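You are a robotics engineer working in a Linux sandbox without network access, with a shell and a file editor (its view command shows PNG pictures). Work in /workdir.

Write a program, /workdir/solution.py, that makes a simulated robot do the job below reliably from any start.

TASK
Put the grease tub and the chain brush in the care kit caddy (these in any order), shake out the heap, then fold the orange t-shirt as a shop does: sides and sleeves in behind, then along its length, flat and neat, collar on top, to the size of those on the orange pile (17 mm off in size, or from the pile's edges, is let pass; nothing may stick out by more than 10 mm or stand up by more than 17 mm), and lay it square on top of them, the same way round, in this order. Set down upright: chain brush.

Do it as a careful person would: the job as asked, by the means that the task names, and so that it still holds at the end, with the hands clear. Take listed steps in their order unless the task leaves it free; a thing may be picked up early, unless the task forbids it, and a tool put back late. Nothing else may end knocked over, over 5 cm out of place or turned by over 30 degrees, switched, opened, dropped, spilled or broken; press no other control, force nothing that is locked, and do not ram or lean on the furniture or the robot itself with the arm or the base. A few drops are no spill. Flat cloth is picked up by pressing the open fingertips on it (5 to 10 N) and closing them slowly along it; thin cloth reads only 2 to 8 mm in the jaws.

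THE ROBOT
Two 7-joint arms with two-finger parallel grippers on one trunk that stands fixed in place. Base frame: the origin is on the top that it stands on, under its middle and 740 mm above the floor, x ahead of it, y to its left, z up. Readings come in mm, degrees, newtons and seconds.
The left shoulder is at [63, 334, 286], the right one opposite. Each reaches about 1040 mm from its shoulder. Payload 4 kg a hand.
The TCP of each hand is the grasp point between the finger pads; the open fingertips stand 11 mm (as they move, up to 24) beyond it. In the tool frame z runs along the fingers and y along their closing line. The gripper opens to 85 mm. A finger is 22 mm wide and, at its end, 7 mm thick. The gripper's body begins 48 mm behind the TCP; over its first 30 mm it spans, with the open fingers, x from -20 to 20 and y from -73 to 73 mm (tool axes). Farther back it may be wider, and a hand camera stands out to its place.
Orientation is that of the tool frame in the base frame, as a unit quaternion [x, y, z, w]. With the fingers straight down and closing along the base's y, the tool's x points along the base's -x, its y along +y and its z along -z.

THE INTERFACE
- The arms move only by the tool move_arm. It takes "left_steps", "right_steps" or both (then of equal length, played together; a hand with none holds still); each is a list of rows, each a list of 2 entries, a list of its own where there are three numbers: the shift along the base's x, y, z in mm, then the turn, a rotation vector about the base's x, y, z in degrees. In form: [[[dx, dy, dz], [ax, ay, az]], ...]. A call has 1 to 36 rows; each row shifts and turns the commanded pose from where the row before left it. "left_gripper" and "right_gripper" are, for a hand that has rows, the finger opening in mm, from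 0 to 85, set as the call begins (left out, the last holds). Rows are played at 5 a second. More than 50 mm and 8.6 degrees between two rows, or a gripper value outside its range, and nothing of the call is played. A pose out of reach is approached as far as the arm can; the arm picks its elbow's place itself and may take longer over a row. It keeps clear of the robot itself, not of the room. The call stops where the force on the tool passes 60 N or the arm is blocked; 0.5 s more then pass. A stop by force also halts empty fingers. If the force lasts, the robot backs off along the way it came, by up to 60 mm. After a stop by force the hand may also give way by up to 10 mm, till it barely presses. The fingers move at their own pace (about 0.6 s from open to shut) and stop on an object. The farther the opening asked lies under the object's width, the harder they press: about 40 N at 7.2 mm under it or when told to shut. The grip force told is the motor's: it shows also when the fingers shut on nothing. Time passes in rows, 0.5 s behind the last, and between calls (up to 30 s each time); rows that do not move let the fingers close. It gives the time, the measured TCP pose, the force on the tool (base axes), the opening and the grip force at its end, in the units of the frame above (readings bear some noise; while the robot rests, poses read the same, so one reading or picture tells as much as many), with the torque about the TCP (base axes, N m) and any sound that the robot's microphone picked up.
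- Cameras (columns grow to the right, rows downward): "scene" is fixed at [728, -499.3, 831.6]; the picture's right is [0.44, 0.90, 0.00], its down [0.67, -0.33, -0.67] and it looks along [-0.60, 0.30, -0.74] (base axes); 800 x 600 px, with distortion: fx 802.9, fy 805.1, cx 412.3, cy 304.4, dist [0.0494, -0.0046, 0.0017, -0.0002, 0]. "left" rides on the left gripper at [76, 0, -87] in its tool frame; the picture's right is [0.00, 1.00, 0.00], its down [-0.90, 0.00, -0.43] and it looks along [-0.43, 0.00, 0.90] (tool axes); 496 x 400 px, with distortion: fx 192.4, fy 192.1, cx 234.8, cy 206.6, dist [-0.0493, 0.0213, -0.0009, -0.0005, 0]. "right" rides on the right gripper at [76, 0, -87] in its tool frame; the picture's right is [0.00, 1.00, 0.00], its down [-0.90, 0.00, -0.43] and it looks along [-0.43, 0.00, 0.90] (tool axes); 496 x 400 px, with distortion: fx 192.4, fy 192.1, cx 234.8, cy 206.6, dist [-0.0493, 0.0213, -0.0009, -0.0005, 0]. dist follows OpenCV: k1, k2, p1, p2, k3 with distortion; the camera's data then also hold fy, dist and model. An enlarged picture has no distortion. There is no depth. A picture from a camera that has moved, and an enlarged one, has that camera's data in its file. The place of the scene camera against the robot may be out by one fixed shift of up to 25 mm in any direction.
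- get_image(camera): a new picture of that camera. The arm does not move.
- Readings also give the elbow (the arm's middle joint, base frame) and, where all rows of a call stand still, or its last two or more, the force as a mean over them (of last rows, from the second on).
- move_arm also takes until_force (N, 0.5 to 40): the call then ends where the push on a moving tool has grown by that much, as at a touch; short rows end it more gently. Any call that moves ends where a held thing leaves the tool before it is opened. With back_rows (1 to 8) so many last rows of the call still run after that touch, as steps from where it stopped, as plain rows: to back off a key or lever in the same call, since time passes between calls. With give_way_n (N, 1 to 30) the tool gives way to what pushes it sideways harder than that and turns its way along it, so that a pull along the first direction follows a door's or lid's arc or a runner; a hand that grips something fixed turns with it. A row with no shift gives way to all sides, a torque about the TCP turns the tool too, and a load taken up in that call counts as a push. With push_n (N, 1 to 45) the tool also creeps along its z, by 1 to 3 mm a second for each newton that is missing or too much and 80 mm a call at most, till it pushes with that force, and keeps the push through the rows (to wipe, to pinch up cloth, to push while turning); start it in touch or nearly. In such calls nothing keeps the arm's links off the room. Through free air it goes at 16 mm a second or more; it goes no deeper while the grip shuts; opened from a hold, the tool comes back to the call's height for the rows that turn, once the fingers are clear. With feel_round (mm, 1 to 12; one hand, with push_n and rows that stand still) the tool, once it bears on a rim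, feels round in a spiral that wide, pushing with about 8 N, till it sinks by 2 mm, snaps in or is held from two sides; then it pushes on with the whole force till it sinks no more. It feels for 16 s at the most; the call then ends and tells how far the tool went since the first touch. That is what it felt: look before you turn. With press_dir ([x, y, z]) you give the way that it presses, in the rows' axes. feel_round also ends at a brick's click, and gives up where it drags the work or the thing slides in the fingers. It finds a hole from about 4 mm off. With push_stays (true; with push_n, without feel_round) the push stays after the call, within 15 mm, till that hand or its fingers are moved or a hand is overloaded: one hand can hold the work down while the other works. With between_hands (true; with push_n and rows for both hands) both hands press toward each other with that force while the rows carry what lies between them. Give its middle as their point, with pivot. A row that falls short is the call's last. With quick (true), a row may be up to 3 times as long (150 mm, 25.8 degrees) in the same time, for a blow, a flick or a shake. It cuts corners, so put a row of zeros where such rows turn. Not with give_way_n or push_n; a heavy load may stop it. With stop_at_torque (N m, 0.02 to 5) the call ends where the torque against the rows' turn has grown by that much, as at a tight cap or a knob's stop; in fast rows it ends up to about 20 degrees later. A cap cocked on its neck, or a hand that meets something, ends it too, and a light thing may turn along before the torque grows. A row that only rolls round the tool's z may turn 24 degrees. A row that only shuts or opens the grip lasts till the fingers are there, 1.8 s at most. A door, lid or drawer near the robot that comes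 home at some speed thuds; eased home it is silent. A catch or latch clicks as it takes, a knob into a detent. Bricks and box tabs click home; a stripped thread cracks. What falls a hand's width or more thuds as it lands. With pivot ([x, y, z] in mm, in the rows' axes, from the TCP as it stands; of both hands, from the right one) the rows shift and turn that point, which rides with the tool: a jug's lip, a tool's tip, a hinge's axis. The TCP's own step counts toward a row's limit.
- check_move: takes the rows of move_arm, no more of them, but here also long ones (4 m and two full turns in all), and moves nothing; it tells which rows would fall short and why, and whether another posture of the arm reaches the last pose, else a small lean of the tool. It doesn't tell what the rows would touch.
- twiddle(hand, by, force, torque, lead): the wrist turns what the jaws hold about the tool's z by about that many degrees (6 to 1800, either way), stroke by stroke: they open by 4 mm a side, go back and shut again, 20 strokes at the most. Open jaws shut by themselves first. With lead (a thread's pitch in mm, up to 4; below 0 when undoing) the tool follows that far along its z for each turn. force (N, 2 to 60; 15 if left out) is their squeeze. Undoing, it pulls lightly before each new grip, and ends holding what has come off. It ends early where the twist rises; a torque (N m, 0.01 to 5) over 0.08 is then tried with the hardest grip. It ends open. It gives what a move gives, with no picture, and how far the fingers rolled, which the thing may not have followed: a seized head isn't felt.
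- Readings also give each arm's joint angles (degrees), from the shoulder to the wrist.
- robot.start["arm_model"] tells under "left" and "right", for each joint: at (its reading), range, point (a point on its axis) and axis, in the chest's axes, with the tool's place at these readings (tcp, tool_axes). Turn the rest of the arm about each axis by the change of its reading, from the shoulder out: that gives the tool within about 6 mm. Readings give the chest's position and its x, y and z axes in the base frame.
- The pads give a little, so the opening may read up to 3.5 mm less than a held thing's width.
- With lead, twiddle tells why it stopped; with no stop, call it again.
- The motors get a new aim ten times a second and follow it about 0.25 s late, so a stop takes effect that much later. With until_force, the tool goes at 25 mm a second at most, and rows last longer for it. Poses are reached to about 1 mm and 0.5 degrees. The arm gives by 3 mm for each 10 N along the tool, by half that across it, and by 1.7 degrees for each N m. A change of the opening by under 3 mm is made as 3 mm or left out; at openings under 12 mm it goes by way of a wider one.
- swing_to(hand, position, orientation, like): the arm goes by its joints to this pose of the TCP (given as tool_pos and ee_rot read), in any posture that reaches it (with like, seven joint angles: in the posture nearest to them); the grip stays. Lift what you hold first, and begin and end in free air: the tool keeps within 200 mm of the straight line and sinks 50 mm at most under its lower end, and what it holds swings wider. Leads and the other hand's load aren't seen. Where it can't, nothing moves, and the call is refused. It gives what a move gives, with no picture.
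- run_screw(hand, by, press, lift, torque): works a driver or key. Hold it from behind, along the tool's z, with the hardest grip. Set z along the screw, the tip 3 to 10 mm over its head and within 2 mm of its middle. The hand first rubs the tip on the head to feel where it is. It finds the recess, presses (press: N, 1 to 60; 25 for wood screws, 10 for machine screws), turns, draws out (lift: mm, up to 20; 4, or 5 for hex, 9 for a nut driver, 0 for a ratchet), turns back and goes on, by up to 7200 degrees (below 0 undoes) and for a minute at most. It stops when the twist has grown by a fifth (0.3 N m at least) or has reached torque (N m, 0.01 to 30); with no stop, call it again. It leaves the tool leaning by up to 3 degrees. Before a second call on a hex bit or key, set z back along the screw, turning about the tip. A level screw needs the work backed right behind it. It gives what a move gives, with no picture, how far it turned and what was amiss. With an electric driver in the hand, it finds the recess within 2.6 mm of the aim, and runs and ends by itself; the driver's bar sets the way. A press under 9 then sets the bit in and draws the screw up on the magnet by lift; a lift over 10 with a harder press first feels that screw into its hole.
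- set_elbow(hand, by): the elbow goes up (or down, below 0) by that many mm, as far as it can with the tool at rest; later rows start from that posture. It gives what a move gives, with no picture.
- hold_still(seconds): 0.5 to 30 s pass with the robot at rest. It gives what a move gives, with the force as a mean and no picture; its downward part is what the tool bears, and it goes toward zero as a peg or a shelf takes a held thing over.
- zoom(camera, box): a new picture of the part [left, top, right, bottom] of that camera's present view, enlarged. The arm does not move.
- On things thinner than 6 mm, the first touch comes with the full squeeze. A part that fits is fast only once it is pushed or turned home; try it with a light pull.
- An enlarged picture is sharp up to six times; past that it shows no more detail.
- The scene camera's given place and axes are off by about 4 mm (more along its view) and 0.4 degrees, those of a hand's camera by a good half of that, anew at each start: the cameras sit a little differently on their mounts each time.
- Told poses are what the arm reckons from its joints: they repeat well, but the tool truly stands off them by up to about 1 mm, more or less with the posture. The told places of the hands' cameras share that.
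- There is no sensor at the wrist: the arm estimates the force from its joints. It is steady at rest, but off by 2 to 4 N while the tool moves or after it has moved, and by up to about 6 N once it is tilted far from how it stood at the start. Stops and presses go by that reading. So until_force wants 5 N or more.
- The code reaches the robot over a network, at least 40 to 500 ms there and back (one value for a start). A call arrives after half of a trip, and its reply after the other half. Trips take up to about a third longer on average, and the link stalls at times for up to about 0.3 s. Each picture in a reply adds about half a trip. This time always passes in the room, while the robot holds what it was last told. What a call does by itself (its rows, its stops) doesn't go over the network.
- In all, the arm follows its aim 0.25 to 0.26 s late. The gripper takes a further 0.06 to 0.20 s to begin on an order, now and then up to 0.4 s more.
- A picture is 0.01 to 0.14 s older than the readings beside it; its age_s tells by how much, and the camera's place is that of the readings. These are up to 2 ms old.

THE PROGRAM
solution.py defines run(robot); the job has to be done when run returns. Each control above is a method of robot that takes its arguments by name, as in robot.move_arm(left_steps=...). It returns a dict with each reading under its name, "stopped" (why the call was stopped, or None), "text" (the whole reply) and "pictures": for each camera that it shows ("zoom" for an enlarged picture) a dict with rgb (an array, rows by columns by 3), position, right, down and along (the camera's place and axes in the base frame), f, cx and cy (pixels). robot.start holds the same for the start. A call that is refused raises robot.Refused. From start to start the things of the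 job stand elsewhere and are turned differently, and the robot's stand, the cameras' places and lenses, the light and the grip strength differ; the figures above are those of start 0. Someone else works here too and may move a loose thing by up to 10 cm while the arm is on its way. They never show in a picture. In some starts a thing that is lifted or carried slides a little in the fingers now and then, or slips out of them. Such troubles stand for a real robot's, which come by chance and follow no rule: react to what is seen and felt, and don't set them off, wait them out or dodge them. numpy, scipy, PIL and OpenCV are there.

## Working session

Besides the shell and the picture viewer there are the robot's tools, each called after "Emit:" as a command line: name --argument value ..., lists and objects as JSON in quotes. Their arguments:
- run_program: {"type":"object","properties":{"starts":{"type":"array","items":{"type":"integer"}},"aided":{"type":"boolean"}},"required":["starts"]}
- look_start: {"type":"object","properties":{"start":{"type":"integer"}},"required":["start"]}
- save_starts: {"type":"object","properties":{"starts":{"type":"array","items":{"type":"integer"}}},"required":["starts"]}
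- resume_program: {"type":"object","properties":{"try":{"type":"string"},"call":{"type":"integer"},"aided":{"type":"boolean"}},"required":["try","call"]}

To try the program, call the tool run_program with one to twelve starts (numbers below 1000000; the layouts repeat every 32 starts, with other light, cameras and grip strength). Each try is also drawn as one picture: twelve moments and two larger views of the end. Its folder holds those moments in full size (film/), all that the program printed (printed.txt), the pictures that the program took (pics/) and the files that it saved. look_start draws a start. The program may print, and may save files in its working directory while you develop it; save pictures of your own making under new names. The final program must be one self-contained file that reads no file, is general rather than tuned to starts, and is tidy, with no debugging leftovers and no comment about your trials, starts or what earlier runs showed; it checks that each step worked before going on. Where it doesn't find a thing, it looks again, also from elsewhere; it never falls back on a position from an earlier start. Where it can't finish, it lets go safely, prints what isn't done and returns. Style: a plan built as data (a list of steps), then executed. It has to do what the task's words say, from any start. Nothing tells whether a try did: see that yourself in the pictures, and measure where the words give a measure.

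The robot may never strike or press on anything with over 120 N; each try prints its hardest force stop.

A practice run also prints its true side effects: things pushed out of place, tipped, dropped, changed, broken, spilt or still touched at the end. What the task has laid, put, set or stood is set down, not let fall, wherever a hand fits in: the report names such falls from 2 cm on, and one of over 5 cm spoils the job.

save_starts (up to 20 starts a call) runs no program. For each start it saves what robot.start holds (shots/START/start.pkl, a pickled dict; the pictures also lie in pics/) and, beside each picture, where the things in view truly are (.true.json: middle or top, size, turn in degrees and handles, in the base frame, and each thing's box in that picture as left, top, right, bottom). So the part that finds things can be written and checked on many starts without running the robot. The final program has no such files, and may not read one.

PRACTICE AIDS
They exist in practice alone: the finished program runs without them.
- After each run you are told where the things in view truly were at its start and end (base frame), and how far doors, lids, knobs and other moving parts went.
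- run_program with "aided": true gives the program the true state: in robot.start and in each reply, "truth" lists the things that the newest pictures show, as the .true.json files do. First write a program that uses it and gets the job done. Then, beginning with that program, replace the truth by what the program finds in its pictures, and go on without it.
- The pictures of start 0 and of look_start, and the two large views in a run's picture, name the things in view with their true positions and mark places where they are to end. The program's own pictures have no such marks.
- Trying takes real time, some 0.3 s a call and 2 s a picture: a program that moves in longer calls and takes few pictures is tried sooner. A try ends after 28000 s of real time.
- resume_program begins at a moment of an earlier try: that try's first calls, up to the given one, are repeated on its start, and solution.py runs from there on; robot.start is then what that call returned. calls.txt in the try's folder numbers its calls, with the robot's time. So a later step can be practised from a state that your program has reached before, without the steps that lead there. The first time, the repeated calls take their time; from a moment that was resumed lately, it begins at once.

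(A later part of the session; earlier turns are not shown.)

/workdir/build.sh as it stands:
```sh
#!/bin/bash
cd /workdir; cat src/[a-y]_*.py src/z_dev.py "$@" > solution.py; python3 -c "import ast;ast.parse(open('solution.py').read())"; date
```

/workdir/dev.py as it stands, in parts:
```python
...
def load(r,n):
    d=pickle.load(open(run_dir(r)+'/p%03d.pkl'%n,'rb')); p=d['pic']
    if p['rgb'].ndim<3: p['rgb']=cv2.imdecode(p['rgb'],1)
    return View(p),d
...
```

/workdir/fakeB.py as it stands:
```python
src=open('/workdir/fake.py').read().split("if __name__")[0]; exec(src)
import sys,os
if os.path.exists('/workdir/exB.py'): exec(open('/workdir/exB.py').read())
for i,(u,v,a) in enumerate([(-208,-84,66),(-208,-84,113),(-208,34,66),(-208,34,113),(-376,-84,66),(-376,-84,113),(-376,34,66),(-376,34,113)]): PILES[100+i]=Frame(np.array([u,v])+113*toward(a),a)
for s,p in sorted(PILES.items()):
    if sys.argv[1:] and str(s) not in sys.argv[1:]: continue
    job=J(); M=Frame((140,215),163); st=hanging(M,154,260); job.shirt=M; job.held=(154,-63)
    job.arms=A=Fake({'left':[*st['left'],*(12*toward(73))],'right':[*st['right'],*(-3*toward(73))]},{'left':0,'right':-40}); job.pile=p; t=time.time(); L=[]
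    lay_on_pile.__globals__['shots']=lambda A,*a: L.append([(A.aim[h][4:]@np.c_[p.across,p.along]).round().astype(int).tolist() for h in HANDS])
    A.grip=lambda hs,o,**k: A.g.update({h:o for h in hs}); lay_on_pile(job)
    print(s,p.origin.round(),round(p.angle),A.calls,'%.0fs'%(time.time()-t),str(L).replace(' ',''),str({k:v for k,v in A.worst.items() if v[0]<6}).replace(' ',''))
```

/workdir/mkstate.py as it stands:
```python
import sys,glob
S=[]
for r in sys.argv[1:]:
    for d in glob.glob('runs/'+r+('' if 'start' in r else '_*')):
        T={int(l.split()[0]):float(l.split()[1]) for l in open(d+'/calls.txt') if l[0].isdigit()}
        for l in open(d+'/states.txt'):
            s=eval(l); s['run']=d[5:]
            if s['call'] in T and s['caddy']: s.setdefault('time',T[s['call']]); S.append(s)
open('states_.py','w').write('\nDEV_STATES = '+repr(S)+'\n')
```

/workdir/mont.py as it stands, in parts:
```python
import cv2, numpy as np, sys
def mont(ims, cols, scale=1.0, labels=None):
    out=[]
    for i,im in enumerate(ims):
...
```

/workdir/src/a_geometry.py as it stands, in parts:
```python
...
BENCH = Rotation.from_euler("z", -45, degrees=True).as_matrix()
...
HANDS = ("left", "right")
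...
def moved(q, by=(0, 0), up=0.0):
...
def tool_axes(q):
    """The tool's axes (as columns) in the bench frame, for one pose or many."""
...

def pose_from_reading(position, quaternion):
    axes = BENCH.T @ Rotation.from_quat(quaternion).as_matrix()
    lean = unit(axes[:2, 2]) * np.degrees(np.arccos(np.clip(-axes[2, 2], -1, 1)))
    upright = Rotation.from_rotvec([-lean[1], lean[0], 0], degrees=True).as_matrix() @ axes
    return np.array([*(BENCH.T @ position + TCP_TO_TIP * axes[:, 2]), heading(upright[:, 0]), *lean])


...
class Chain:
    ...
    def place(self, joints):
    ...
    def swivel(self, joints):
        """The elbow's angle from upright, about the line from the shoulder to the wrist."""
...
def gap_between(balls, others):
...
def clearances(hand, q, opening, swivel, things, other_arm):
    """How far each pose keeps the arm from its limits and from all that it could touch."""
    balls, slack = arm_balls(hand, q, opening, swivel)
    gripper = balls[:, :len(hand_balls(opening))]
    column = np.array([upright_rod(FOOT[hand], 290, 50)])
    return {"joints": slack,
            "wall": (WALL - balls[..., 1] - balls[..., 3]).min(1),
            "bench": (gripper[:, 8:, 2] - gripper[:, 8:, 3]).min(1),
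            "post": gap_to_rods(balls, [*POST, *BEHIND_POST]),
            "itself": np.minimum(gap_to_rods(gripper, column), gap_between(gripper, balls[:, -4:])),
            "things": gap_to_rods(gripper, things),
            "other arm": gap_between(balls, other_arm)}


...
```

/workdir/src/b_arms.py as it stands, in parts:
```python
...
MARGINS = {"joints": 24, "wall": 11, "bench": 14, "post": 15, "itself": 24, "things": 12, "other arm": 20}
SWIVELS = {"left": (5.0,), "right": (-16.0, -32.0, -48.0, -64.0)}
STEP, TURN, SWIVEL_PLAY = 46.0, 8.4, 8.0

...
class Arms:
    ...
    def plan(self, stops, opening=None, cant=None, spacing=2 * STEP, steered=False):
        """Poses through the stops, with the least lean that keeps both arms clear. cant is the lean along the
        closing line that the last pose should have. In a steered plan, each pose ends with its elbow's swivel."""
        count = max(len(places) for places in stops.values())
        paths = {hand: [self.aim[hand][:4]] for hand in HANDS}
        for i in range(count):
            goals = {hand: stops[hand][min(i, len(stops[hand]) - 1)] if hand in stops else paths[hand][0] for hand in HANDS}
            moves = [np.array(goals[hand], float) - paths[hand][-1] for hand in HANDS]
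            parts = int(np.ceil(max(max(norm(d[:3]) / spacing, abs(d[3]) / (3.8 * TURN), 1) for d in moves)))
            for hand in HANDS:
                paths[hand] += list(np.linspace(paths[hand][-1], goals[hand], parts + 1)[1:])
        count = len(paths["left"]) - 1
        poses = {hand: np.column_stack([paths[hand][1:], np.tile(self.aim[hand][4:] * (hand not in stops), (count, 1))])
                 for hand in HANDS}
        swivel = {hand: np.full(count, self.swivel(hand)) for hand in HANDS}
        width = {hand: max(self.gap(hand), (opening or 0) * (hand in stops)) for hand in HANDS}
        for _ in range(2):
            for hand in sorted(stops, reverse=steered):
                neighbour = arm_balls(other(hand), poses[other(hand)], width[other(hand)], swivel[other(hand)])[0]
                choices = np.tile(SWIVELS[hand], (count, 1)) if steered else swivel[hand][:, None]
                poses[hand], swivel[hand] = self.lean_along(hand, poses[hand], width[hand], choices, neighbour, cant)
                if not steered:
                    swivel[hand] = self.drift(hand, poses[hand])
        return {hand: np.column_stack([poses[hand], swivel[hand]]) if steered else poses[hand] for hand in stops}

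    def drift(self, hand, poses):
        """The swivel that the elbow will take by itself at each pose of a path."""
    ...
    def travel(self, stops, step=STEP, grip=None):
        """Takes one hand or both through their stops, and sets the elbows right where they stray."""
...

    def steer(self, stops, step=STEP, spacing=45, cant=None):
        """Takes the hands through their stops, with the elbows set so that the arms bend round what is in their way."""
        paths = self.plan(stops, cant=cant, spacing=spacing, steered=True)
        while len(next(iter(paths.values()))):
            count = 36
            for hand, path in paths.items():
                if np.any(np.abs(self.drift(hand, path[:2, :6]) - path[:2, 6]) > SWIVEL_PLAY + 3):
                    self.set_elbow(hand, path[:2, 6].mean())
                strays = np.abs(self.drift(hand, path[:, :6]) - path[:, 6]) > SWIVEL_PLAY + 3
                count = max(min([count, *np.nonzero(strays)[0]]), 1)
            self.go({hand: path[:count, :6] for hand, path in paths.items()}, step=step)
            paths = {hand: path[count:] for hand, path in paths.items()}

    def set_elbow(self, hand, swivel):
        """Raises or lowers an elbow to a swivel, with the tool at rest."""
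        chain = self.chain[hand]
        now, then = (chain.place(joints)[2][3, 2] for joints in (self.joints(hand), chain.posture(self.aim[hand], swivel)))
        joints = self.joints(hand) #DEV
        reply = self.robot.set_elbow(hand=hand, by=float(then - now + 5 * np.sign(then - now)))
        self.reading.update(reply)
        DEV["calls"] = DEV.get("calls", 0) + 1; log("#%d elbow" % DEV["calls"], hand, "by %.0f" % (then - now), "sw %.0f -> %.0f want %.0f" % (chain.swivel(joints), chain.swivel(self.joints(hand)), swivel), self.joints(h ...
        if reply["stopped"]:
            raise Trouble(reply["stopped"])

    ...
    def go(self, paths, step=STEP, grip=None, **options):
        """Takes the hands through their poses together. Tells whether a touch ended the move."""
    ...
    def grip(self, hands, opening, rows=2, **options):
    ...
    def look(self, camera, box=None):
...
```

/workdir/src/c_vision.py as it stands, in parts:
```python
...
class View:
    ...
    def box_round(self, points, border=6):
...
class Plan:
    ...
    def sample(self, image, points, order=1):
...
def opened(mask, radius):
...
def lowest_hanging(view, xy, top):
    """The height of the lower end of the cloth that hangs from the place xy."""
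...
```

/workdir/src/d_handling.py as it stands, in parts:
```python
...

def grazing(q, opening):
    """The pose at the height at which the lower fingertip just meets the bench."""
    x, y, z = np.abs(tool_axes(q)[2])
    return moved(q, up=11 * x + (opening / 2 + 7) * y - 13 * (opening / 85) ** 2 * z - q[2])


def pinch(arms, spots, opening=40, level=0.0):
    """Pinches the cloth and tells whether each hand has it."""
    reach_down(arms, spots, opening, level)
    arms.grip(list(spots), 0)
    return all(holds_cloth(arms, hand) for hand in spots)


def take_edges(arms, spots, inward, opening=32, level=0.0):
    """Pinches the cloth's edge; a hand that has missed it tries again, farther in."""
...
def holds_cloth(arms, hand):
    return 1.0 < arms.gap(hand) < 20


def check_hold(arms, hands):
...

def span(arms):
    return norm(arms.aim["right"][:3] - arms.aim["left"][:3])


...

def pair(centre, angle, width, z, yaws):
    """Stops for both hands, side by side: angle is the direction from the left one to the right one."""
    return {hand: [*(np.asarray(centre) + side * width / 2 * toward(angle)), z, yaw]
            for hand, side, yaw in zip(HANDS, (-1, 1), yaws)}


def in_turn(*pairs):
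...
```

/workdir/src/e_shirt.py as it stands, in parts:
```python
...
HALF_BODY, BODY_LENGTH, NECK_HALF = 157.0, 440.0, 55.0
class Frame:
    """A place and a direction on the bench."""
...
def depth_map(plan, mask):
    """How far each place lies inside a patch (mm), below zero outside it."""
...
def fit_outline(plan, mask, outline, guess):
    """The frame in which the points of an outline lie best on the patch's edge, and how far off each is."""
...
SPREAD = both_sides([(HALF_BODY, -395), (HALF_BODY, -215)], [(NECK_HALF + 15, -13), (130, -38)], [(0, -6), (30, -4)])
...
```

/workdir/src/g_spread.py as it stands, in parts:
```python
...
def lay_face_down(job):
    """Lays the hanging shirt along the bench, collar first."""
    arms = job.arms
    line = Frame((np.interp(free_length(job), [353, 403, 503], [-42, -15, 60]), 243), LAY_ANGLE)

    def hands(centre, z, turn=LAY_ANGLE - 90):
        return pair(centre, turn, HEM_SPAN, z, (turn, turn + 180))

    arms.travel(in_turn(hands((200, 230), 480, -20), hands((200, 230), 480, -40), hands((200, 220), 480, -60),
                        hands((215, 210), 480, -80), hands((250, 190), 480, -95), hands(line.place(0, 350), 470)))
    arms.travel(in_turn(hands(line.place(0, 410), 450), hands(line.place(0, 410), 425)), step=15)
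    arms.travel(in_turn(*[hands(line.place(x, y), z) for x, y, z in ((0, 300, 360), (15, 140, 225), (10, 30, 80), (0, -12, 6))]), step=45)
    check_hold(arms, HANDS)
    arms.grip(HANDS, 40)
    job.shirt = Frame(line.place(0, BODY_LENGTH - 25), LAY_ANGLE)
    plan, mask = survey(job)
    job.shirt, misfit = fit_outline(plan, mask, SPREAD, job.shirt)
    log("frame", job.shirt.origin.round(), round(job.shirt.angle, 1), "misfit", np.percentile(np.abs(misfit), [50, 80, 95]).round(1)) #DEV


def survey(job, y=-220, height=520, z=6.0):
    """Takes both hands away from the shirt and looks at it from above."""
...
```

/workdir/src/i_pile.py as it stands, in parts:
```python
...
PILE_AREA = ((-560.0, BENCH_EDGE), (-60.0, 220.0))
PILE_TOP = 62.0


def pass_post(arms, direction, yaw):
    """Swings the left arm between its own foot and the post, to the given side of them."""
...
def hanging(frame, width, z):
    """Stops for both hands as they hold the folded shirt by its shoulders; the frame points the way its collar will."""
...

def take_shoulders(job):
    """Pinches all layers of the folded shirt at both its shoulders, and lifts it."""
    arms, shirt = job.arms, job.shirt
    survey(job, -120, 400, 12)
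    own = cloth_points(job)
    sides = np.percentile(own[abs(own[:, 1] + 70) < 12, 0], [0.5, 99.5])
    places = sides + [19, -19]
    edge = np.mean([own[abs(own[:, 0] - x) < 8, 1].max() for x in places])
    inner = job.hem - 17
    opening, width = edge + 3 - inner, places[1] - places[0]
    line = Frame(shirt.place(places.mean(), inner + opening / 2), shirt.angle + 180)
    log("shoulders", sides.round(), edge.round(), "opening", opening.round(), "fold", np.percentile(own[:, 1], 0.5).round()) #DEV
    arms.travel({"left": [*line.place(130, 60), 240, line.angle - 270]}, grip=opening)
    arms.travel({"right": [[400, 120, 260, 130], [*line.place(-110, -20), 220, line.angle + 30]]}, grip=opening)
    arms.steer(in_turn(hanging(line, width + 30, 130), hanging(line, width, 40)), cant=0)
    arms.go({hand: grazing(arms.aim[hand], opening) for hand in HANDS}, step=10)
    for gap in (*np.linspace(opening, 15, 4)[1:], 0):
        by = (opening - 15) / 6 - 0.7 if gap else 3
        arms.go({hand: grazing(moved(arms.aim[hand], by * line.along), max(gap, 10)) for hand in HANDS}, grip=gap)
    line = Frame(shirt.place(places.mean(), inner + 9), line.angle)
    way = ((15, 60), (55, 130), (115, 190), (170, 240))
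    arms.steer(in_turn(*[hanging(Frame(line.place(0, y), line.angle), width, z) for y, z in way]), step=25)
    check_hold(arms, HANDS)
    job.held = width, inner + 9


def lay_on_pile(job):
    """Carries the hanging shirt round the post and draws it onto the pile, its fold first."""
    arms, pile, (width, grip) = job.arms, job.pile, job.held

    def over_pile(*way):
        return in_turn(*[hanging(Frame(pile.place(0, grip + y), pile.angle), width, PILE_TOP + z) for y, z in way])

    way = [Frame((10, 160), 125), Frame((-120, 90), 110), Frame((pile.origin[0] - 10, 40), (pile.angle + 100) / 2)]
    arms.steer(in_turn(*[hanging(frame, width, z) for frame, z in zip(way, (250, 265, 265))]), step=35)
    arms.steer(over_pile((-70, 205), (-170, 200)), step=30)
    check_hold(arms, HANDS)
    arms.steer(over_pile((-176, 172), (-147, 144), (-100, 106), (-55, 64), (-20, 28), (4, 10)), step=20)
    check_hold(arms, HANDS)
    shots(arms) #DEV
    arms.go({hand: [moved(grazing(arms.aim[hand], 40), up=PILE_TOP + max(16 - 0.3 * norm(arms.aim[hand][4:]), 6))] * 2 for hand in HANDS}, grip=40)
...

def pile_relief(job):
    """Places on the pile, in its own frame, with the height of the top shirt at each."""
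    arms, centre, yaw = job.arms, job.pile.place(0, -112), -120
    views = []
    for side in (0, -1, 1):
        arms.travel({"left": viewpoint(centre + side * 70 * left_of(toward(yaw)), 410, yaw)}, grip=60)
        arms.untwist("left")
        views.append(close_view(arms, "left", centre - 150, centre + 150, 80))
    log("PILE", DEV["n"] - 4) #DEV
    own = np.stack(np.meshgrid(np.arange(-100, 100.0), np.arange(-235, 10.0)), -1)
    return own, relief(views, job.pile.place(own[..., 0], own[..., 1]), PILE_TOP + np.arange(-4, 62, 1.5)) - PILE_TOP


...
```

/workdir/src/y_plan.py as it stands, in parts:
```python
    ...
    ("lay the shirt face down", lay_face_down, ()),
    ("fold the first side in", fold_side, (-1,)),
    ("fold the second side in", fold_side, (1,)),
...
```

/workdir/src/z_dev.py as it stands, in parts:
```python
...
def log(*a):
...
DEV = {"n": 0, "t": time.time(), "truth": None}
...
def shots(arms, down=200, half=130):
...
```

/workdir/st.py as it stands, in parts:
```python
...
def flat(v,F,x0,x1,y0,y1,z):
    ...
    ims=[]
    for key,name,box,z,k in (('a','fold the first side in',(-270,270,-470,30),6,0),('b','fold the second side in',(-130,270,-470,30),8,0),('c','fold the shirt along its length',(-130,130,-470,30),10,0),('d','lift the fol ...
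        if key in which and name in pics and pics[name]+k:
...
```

View /workdir/v/a.png

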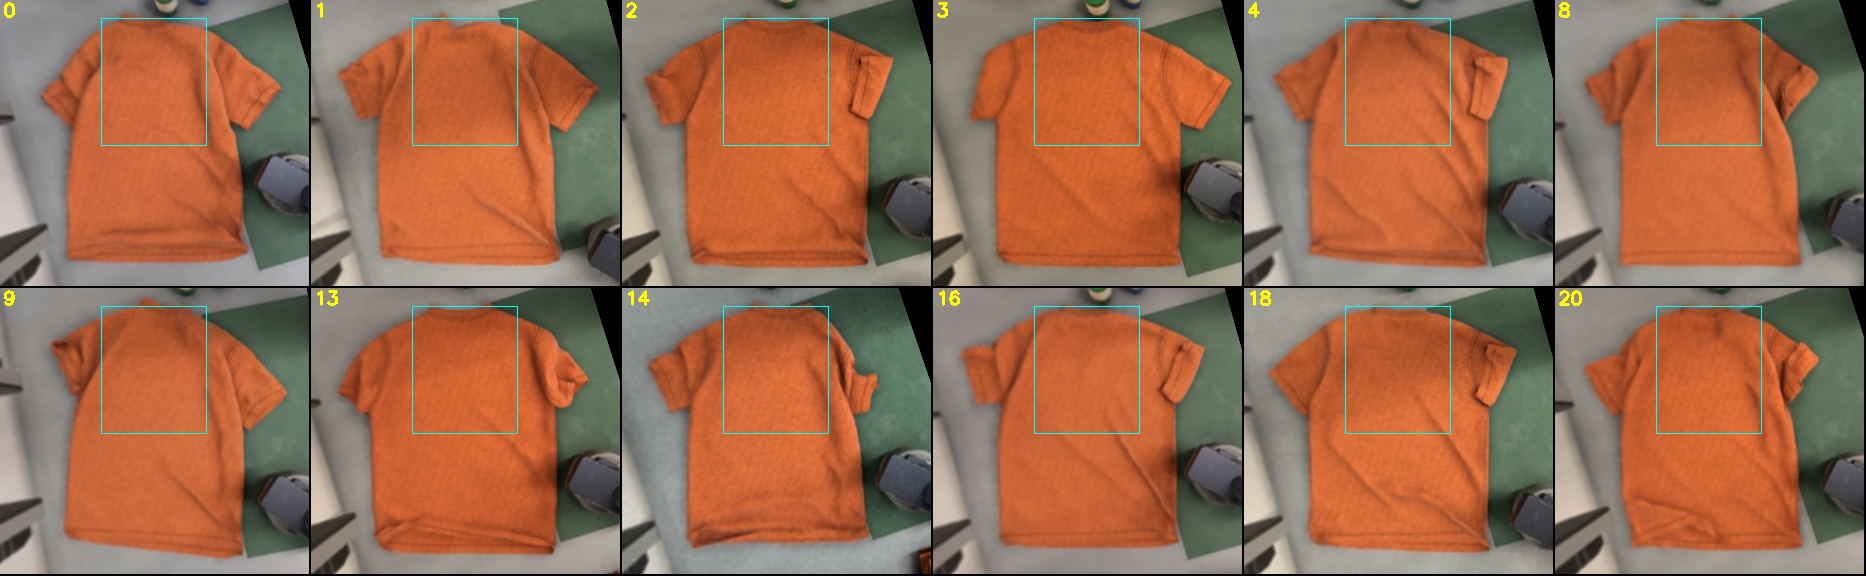

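```bash
cd /workdir && python3 - <<'E'
import re
def sub(f,a,b,n=1):
    s=open(f).read(); assert s.count(a)>=1,(f,a); open(f,'w').write(s.replace(a,b) if n==0 else s.replace(a,b,n))
B='src/b_arms.py'
sub(B,'SWIVELS = {"left": (5.0,), "right": (-16.0, -32.0, -48.0, -64.0)}','RIGHT_SWIVELS = (-16.0, -32.0, -48.0, -64.0)')
sub(B,'''                choices = np.tile(SWIVELS[hand], (count, 1)) if steered else swivel[hand][:, None]
''','''                free = steered and hand == "right"
                choices = np.tile(RIGHT_SWIVELS, (count, 1)) if free else swivel[hand][:, None]
''')
sub(B,'''                if not steered:
                    swivel[hand] = self.drift(hand, poses[hand])''','''                if not free:
                    swivel[hand] = self.drift(hand, poses[hand])''')
s=open(B).read()
a=s.index('    def steer('); b=s.index('    def set_elbow(')
s=s[:a]+'''    def steer(self, stops, step=STEP, spacing=45, cant=None, graze=False):
        """Takes the hands through their stops, with the right elbow set so that its arm bends round what is in the way.
        With graze, the stops give the height of the lower fingertip."""
        paths = self.plan(stops, cant=cant, spacing=spacing, steered=True)
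        if graze:
            paths = {hand: np.array([moved(grazing(q, self.gap(hand)), up=q[2]) for q in path]) for hand, path in paths.items()}
        while len(next(iter(paths.values()))):
            count = 36
            for hand, path in paths.items():
                wanted, play = (path[:, 6], SWIVEL_PLAY + 3) if hand == "right" else (np.zeros(len(path)), 28)
                if np.any(np.abs(self.drift(hand, path[:2, :6]) - wanted[:2]) > play):
                    self.set_elbow(hand, wanted[:2].mean())
                strays = np.abs(self.drift(hand, path[:, :6]) - wanted) > play
                count = max(min([count, *np.nonzero(strays)[0]]), 1)
            self.go({hand: path[:count, :6] for hand, path in paths.items()}, step=step)
            paths = {hand: path[count:] for hand, path in paths.items()}

'''+s[b:]
open(B,'w').write(s)
D='src/d_handling.py'
s=open(D).read(); a=s.index('def grazing('); b=s.index('def pinch('); g=s[a:b]; s=s[:a]+s[b:]
s=s.replace('return 1.0 < arms.gap(hand) < 20','return 0.6 < arms.gap(hand) < 20')
a=s.index('def span('); b=s.index('def pair('); s=s[:a]+s[b:]
open(D,'w').write(s)
A='src/a_geometry.py'
sub(A,'def pose_from_reading(',g.replace('tool_axes(q)[2]','tool_axes(q[:6])[2]')+'def pose_from_reading(')
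sub(A,'"other arm": gap_between(balls, other_arm)}','"other arm": gap_between(balls, other_arm) - 8}')
E
grep -ah "gap 0\.\|gap -" runs/05[0-3]*/log.txt runs/048*/log.txt | sed 's/.*gap \([-0-9.]*\).*/\1/' | sort | uniq -c
cat > src/h_fold.py <<'E'


# ---------------------------------------------------------------------------------------------
# Folding
# ---------------------------------------------------------------------------------------------
ARCH = np.array([[0.12, 0.45], [0.3, 0.85], [0.5, 1.0], [0.7, 0.8], [0.88, 0.3], [1.0, 0.0]])
SIDE_FOLD = 95.0


def cloth_points(job):
    """The places that the shirt covers, in its own frame."""
    plan, mask = job.sight
    return job.shirt.own(plan.grid[opened(mask, 3)])


def find_cuff(job, side):
    """Where to pinch a sleeve: its distance from the middle line, and its y."""
    own = cloth_points(job) * [side, 1]
    upper = own[own[:, 1] > -175]
    reach = upper @ [1, 0.15]
    return upper[reach > reach.max() - 3].mean(0) - [7, 4]


def tucked_in(job, side):
    """How far the outline falls short at a shoulder or under an arm."""
    plan, mask = job.sight
    places = job.shirt.place(side * np.array([130, 150, HALF_BODY, HALF_BODY]), np.array([-38, -50, -215, -240]))
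    return max(-plan.sample(depth_map(plan, mask), places).min(), 0)


def stretch_sleeves(job):
    """Draws the sleeves apart until the chest lies flat."""
    arms, shirt, sides = job.arms, job.shirt, {"left": 1, "right": -1}
    cuffs = {hand: find_cuff(job, side) for hand, side in sides.items()}
    slack = {hand: 20 + 2 * tucked_in(job, side) for hand, side in sides.items()}
    log("cuffs", np.round(list(cuffs.values())).tolist(), "slack", np.round(list(slack.values()))) #DEV
    spots = {hand: (*shirt.place(sides[hand] * x, y), shirt.angle) for hand, (x, y) in cuffs.items()}
    arms.travel({hand: [u, v, 130, yaw] for hand, (u, v, yaw) in spots.items()})
    take_edges(arms, spots, {hand: -side * shirt.across for hand, side in sides.items()})
    arms.go({hand: moved(arms.aim[hand], up=18) for hand in HANDS})
    ends = {hand: [[*shirt.place(sides[hand] * min(x + slack[hand], 240), y), 18, shirt.angle]] for hand, (x, y) in cuffs.items()}
    taut = arms.go(arms.plan(ends, spacing=20), step=4, until_force=6)
    log("taut", taut, [shirt.own(arms.aim[hand][:2]).round().tolist() for hand in HANDS]) #DEV
    arms.go({hand: moved(arms.aim[hand], -2 * taut * side * shirt.across, -10) for hand, side in sides.items()})
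    arms.grip(HANDS, 30)
    locate_shirt(job)


def turn_over(arms, targets, heights):
    """Carries the pinched cloth over in an arch, to a stop for each hand."""
    stops = {}
    for hand, target in targets.items():
        start = arms.aim[hand][:4]
        stops[hand] = [moved(start + (target - start) * share, up=heights[hand] * rise) for share, rise in ARCH]
    arms.travel(stops, step=30)
    check_hold(arms, targets)


def stroke_out(arms, direction, length, level):
    """Lets go, and strokes down the edge that stood between the fingers."""
    arms.grip(HANDS, 24)
    ends = {hand: moved(grazing(arms.aim[hand], 24), length * direction, level[hand]) for hand in HANDS}
    arms.go({hand: [moved(end, -0.8 * length * direction), end] for hand, end in ends.items()}, step=12)


def fold_side(job, side):
    """Folds one side with its sleeve in over the back."""
    arms, shirt = job.arms, job.shirt
    own = cloth_points(job) * [side, 1]
    hem = np.percentile(own[(own[:, 0] > 120) & (own[:, 0] < 145), 1], 0.3)
    edge = own[abs(own[:, 1] - hem - 22) < 10, 0].max()
    grips = {"left": (edge - 6, hem + 18), "right": find_cuff(job, side)}
    log("grips", side, np.round(list(grips.values())).tolist()) #DEV
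    spots = {hand: (*shirt.place(side * x, y), shirt.angle) for hand, (x, y) in grips.items()}
    arms.travel({hand: [u, v, 130, yaw] for hand, (u, v, yaw) in spots.items()})
    take_edges(arms, spots, {hand: -side * shirt.across for hand in HANDS})
    grips["left"] = (HALF_BODY + 1, hem + 18)
    turn_over(arms, {hand: np.array([*shirt.place(side * (2 * SIDE_FOLD - x), y), level, shirt.angle])
                     for (hand, (x, y)), level in zip(grips.items(), (9, 12))},
              {"left": 45, "right": 0.7 * (grips["right"][0] - SIDE_FOLD)})
    stroke_out(arms, -side * shirt.across, 22, {"left": 7, "right": 11})
    survey(job)


def fold_length(job):
    """Folds the hem up to the shoulders."""
    arms, shirt = job.arms, job.shirt
    own = cloth_points(job)
    sides = np.percentile(own[own[:, 1] < -380, 0], [99.5, 0.5])
    grips = {hand: (x, own[abs(own[:, 0] - x) < 10, 1].min() + 9) for hand, x in zip(HANDS, sides + [-22, 22])}
    log("grips", np.round(list(grips.values())).tolist(), sides.round()) #DEV
    yaws = {"left": shirt.angle + 90, "right": shirt.angle + 270}
    spots = {hand: (*shirt.place(x, y), yaws[hand]) for hand, (x, y) in grips.items()}
    arms.travel({"left": [[60, 330, 250, -20], [*spots["left"][:2], 100, yaws["left"]]],
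                 "right": [[250, 80, 250, 130], [*spots["right"][:2], 100, yaws["right"]]]})
    take_edges(arms, spots, {hand: shirt.along for hand in HANDS}, 44)
    middle = np.percentile(own[abs(own[:, 1] + 100) < 50, 0], [0.5, 99.5]).mean()
    turn_over(arms, {hand: np.array([*shirt.place(x - sides.mean() + middle, -82), 18, yaws[hand]])
                     for hand, (x, y) in grips.items()}, {hand: 135 for hand in HANDS})
    stroke_out(arms, shirt.along, 40, {hand: 15 for hand in HANDS})
    arms.travel({"left": [moved(arms.aim["left"][:4], up=90), [*shirt.place(100, -200), 250, 0]],
                 "right": [moved(arms.aim["right"][:4], up=130), [380, 0, 260, 120]]})
E
python3 - <<'E'
def sub(f,a,b,n=1):
    s=open(f).read(); assert s.count(a)>=1,(f,a); open(f,'w').write(s.replace(a,b) if n==0 else s.replace(a,b,n))
G='/workdir/src/g_spread.py'
sub(G,'''    plan, mask = survey(job)
    job.shirt, misfit = fit_outline(plan, mask, SPREAD, job.shirt)
''','''    locate_shirt(job)


def locate_shirt(job):
    plan, mask = survey(job)
    job.shirt, misfit = fit_outline(plan, mask, SPREAD, job.shirt)
''')
sub('/workdir/src/y_plan.py','''    ("fold the first side in"''','''    ("stretch the sleeves", stretch_sleeves, ()),
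    ("fold the first side in"''')
I='/workdir/src/i_pile.py'
s=open(I).read(); a=s.index('def take_shoulders('); b=s.index('def pile_relief(')
s=s[:a]+'''def take_shoulders(job):
    """Pinches all layers of the folded shirt at both its shoulders, and lifts it."""
    arms, shirt = job.arms, job.shirt
    survey(job, -120, 400, 12)
    own = cloth_points(job)
    sides = np.percentile(own[abs(own[:, 1] + 90) < 25, 0], [0.5, 99.5])
    places = sides + [20, -20]
    edge = np.mean([own[abs(own[:, 0] - x) < 8, 1].max() for x in places])
    fold = np.mean([own[abs(own[:, 0] - x) < 15, 1].min() for x in places / 2])
    inner = max(FOLDED_SUM + 2 * fold - 24, edge - 82)
    opening, width = edge + 2 - inner, places[1] - places[0]
    line = Frame(shirt.place(places.mean(), inner + opening / 2), shirt.angle + 180)
    log("shoulders", sides.round(), edge.round(), "opening", opening.round(), "fold", fold.round(), "inner", inner.round()) #DEV
    arms.travel({"left": [*line.place(130, 60), 240, line.angle - 270]}, grip=opening)
    arms.travel({"right": [[400, 120, 260, 130], [*line.place(-110, -20), 220, line.angle + 30]]}, grip=opening)
    arms.steer(in_turn(hanging(line, width + 30, 130), hanging(line, width, 40)), cant=0)
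    arms.go({hand: grazing(arms.aim[hand], opening) for hand in HANDS}, step=10)
    for gap in (*np.linspace(opening, 15, 5)[1:], 0):
        by = (opening - 15) / 8 - 0.5 if gap else 3
        arms.go({hand: grazing(moved(arms.aim[hand], by * line.along), max(gap, 10)) for hand in HANDS}, grip=gap)
    line = Frame(shirt.place(places.mean(), inner + 9), line.angle)
    way = ((15, 55), (50, 120), (105, 175), (155, 240))
    arms.steer(in_turn(*[hanging(Frame(line.place(0, y), line.angle), width, z) for y, z in way]), step=25)
    check_hold(arms, HANDS)
    middle = (arms.aim["left"] + arms.aim["right"]) / 2
    view = arms.look("scene", arms.look("scene").box_round([[middle[0] + a, middle[1] + b, z] for a in (-130, 130) for b in (-130, 130) for z in (0, 260)]))
    log("hangs", (240 - lowest_hanging(view, middle[:2], 200)).round(), "reach", (inner - fold + 5).round()) #DEV
    job.held = width, inner - fold + 5, -fold - 17


def lay_on_pile(job):
    """Carries the hanging shirt round the post and draws it onto the pile, its fold first."""
    arms, pile, (width, reach, length) = job.arms, job.pile, job.held
    fold = -107 - length / 2

    def over_pile(*way):
        return in_turn(*[hanging(Frame(pile.place(0, y), pile.angle), width, PILE_TOP + z) for y, z in way])

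    clear = reach + 45
    way = [Frame((10, 160), 125), Frame((-120, 90), 110), Frame((pile.origin[0] - 10, 40), (pile.angle + 100) / 2)]
    arms.steer(in_turn(*[hanging(frame, width, PILE_TOP + clear + z) for frame, z in zip(way, (-10, 0, 0))]), step=35)
    arms.steer(over_pile((-130, clear), (fold - 8, clear - 6)), step=30)
    check_hold(arms, HANDS)
    arms.steer(over_pile(*[(fold + y * reach, z * reach) for y, z in DRAWN_OUT], (fold + reach, 10)), step=20)
    check_hold(arms, HANDS)
    shots(arms) #DEV
    arms.grip(HANDS, 30)
    try:
        arms.steer(over_pile((fold + reach + 8, 12), (-8, 12)), step=12, spacing=25, graze=True)
    except Trouble as trouble:
        log("stroke short", trouble) #DEV
    arms.steer({hand: [moved(arms.aim[hand][:4], up=55)] for hand in HANDS}, step=25)
    arms.steer(in_turn(hanging(Frame(pile.place(0, -60), pile.angle), width + 50, 240)), step=25, spacing=70)
    arms.steer({"right": [[-50, 110, 260, 170], [200, 150, 300, 120]]}, spacing=70)


'''+s[b:]
s=s.replace('PILE_TOP = 62.0\n','PILE_TOP = 62.0\nFOLDED_SUM = 406.0\nDRAWN_OUT = ((-0.085, 1.04), (0.09, 0.87), (0.37, 0.64), (0.645, 0.385), (0.855, 0.17))\n')
open(I,'w').write(s)
s=open('/workdir/fakeB.py').read()
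s=s.replace('job.held=(154,-63)','job.held=(150,151,221)').replace('-208,','-189,').replace('st=hanging(M,154,260)','st=hanging(M,150,240)').replace('v[0]<6','v[0]<3')
open('/workdir/fakeB.py','w').write(s)
E
./build.sh; head -3 dev.py piles_true.py; time python3 fakeB.py 2>&1 | cut -c1-330
```

```text
      1 0.9
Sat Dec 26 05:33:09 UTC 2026
==> dev.py <==
import glob
for _f in sorted(glob.glob('/workdir/src/[a-y]_*.py'))+['/workdir/src/z_dev.py']: exec(compile(open(_f).read(),_f,'exec'))
from mont import mont

==> piles_true.py <==
from dev import *
PILES={s:Frame(p[:2],p[2]) for s,p in {17: (-250.0, 108.0, 113.3), 2: (-208.0, 129.0, 66.5), 4: (-253.0, 23.0, 92.4), 9: (-290.0, 106.0, 74.7), 0: (-348.0, 137.0, 74.6), 13: (-251.0, 54.0, 76.1), 14: (-222.0, 45.0, 89.0), 18: (-190.0, 70.0, 65.5), 20: (-306.0, 100.0, 101.6), 8: (-174.0, 49.0, 65.8)}.items()}
0 [-348.  137.] 75 13 4s [[[0,0],[21,-12]]] {}
2 [-208.  129.] 66 18 4s [[[0,4],[11,-28]]] {}
4 [-253.   23.] 92 16 4s [[[0,0],[16,-25]]] {'l.otherarm':(-9,[-322,-123,257,-178,7,-3],22),'r.otherarm':(-9,[-172,-116,257,182,2,-28],-32),'r.post':(0,[-173,-104,258,182,-12,-21],-26)}
8 [-174.   49.] 66 16 4s [[[0,0],[-6,-37]]] {}
9 [-290.  106.] 75 14 4s [[[0,0],[17,-17]]] {}
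13 [-251.   54.] 76 17 4s [[[0,0],[8,-29]]] {}
14 [-222.   45.] 89 16 4s [[[0,0],[15,-26]]] {}
17 [-250.  108.] 113 18 4s [[[0,0],[22,-9]]] {'l.otherarm':(-14,[-249,-85,255,-157,8,0],16),'r.otherarm':(-14,[-111,-26,255,203,11,-22],-19)}
18 [-190.   70.] 66 17 4s [[[0,0],[3,-30]]] {}
20 [-306.  100.] 102 24 4s [[[0,0],[23,-8]]] {}
100 [-143.   19.] 66 28 4s [[[-8,-1],[-18,-41]]] {'l.otherarm':(2,[-235,-4,73,-204,3,-2],15),'r.otherarm':(2,[-98,-65,90,156,0,-45],-64),'r.post':(-31,[-120,-106,258,159,-7,-38],-53)}
101 [-233.   20.] 113 16 4s [[[0,0],[19,-14]]] {'l.otherarm':(-14,[-261,-107,258,-158,1,1],18),'r.otherarm':(-14,[-122,-51,258,202,3,-23],-25),'r.post':(-1,[-76,-158,252,203,39,-23],-32)}
102 [-143.  137.] 66 14 4s [[[-1,13],[3,-24]]] {}
103 [-233.  138.] 113 14 4s [[[0,0],[22,-9]]] {'l.otherarm':(-49,[-217,-91,206,-157,4,0],16),'r.otherarm':(-49,[-79,-33,206,203,6,-39],-18)}
104 [-330.   19.] 66 19 4s [[[0,0],[3,-30]]] {}
105 [-420.   20.] 113 30 5s [[[0,0],[22,-9]]] {}
106 [-330.  137.] 66 13 4s [[[0,0],[19,-15]]] {}
107 [-420.  138.] 113 20 4s [[[2,-4],[19,15]]] {}
real	1m11.324s
user	1m9.711s
sys	0m1.379s
```

```bash
cd /workdir && python3 - <<'E'
def sub(f,a,b,n=1):
    s=open(f).read(); assert s.count(a)>=1,(f,a); open(f,'w').write(s.replace(a,b) if n==0 else s.replace(a,b,n))
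B='src/b_arms.py'
sub(B,'''                    swivel[hand] = self.drift(hand, poses[hand])''','''                    swivel[hand] = np.clip(self.drift(hand, poses[hand]), *(np.array([-1, 1]) * (LEFT_PLAY if steered else 180)))''')
sub(B,'(np.zeros(len(path)), 28)','(np.zeros(len(path)), LEFT_PLAY)')
sub(B,'STEP, TURN, SWIVEL_PLAY = 46.0, 8.4, 8.0','STEP, TURN, SWIVEL_PLAY, LEFT_PLAY = 46.0, 8.4, 8.0, 13.0')
E
time python3 fakeB.py 4 8 14 17 18 20 100 101 103 107 2>&1 | cut -c1-330
```

```text
4 [-253.   23.] 92 15 4s [[[0,0],[9,-29]]] {}
8 [-174.   49.] 66 18 4s [[[0,0],[-6,-37]]] {}
14 [-222.   45.] 89 17 4s [[[0,0],[7,-29]]] {'r.post':(2,[-150,-118,256,179,0,-30],-32)}
17 [-250.  108.] 113 15 4s [[[0,0],[22,-9]]] {}
18 [-190.   70.] 66 19 4s [[[0,0],[3,-30]]] {}
20 [-306.  100.] 102 18 4s [[[0,0],[23,-8]]] {}
100 [-143.   19.] 66 21 4s [[[-2,3],[-18,-41]]] {'r.post':(-26,[-120,-106,258,159,-6,-41],-30)}
101 [-233.   20.] 113 20 4s [[[0,0],[18,-24]]] {'r.post':(0,[-113,-71,130,203,7,-28],-29)}
103 [-233.  138.] 113 14 4s [[[0,0],[22,-9]]] {'l.otherarm':(-2,[-219,-87,253,-157,5,0],0),'r.otherarm':(-2,[-81,-29,253,203,12,-30],-19)}
107 [-420.  138.] 113 22 4s [[[0,0],[19,15]]] {}
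real	0m38.410s
user	0m37.854s
sys	0m0.647s
```

```bash
cd /workdir && python3 - <<'E'
from dev import *
import json
out={}
for s in range(32):
    for f in glob.glob('shots/%d/**/*.true.json'%s,recursive=True):
        T=json.load(open(f)); T=T if isinstance(T,list) else T.get('things',T)
        ts=[t for t in T if t['name'].startswith('folded')]
        if ts:
            t=max(ts,key=lambda t:t['centre'][2]); out[s]=(*(BENCH.T@t['centre'])[:2].round().astype(int).tolist(),round(135+t['yaw']))
print(out)
for f in sorted(glob.glob('runs/0[2-5]*/log.txt')):
    for l in open(f):
        if l.startswith('pile ['):
            x=l.replace('[',' ').replace(']',' ').split(); F=Frame([float(x[1]),float(x[2])],float(x[3])); out[int(f.split('start')[1].split('/')[0])%32]=(*F.place(0,-107).round().astype(int).tolist(),round(F.angle))
print(sorted(out.items()))
E
head -c 600 piles.py; python3 -c "
import pickle;p=pickle.load(open('/workdir/piles.pkl','rb'));print(str(p)[:900])"
```

```text
{}
[(0, (-376, 34, 75)), (1, (-189, -74, 82)), (2, (-251, 31, 66)), (3, (-315, 16, 91)), (4, (-249, -85, 93)), (8, (-218, -49, 66)), (9, (-319, 4, 74)), (13, (-277, -50, 76)), (14, (-224, -62, 89)), (16, (-285, 19, 81)), (17, (-208, 10, 113)), (18, (-234, -27, 66)), (20, (-285, -4, 102))]
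from dev import *
import os
if not os.path.exists('piles.pkl'):
    R={}
    for s in range(32):
        st=pickle.load(open('shots/%d/start.pkl'%s,'rb')); v=View(st['pictures']['scene'])
        plan=v.plan((-600,-250),(-70,220),55,1.5); m=opened(orange(plan.rgb)&plan.seen,1); m=closed(m,25); m=ndimage.binary_fill_holes(blobs(m,500)[0])
        (c,(a,b),ang)=cv2.minAreaRect(plan.grid[m].astype(np.float32)); ang=(ang-45)%90+45
        R[s]=(np.array(c)-22*unit(v.eye[:2]-c),ang,a,b)
    pickle.dump(R,open('piles.pkl','wb'))
PILES={s:Frame(c+107*toward(a),a) for s,(c,a,_,_) in pickle.load(open('{0: (array([-373.92251502,   32.35814272]), 75.34324645996094, 229.4886932373047, 257.41851806640625), 1: (array([-208.26659275,  -85.23176218]), 87.0390625, 241.2034149169922, 242.26235961914062), 2: (array([-256.52746929,   36.84472099]), 61.132843017578125, 198.37228393554688, 252.61770629882812), 3: (array([-342.13366584,   11.18686612]), 89.16968536376953, 246.14808654785156, 250.84323120117188), 4: (array([-269.275541  ,  -83.44405199]), 95.52754020690918, 228.818115234375, 252.51385498046875), 5: (array([-257.74690767,  -62.91017049]), 95.66370582580566, 250.3750457763672, 224.580078125), 6: (array([-265.3105316 ,   53.43601573]), 91.21887516975403, 240.8071746826172, 223.60894775390625), 7: (array([-267.67058277,  -47.90811188]), 78.51800537109375, 232.1881103515625, 265.4693908691406), 8: (array([-197.60733434,   10.89906001]), 126.57302856445312, 139.77789306640625, 256.0846252
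```

```bash
cd /workdir && python3 -c "
import pickle;p=pickle.load(open('/workdir/piles.pkl','rb'));print([(s,int(c[0]),int(c[1]),int(a)) for s,(c,a,_,_) in p.items()])"
```

```text
[(0, -373, 32, 75), (1, -208, -85, 87), (2, -256, 36, 61), (3, -342, 11, 89), (4, -269, -83, 95), (5, -257, -62, 95), (6, -265, 53, 91), (7, -267, -47, 78), (8, -197, 10, 126), (9, -318, 5, 71), (10, -213, 5, 84), (11, -244, 22, 77), (12, -282, -128, 78), (13, -284, -145, 63), (14, -198, -37, 46), (15, -317, -40, 90), (16, -257, 7, 79), (17, -245, 24, 110), (18, -204, -132, 76), (19, -307, -41, 49), (20, -317, -6, 101), (21, -302, -33, 109), (22, -319, 19, 69), (23, -226, -75, 91), (24, -262, -7, 69), (25, -259, -23, 123), (26, -294, -112, 69), (27, -202, -45, 90), (28, -269, -33, 79), (29, -227, 1, 127), (30, -285, -24, 108), (31, -302, 4, 79)]
```

```bash
cd /workdir && sed -i 's/{17: (-250.0/{1:(-174,32,81.8),17: (-250.0/' piles_true.py && python3 fakeB.py 1 | cut -c1-300; sed -i "s/for key,name,box,z,k in (('a'/for key,name,box,z,k in (('g','stretch the sleeves',(-270,270,-470,30),6,0),('a'/" st.py; sed -i 's/s=eval(l);/s=eval(l.replace("np.float64",""));/' mkstate.py; ./build.sh; python3 -m pyflakes solution.py 2>/dev/null | head
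```

```text
1 [-174.   32.] 82 19 4s [[[-2,-3],[-5,-37]]] {'r.post':(-4,[-116,-90,112,172,0,-41],-35)}
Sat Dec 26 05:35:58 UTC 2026
```

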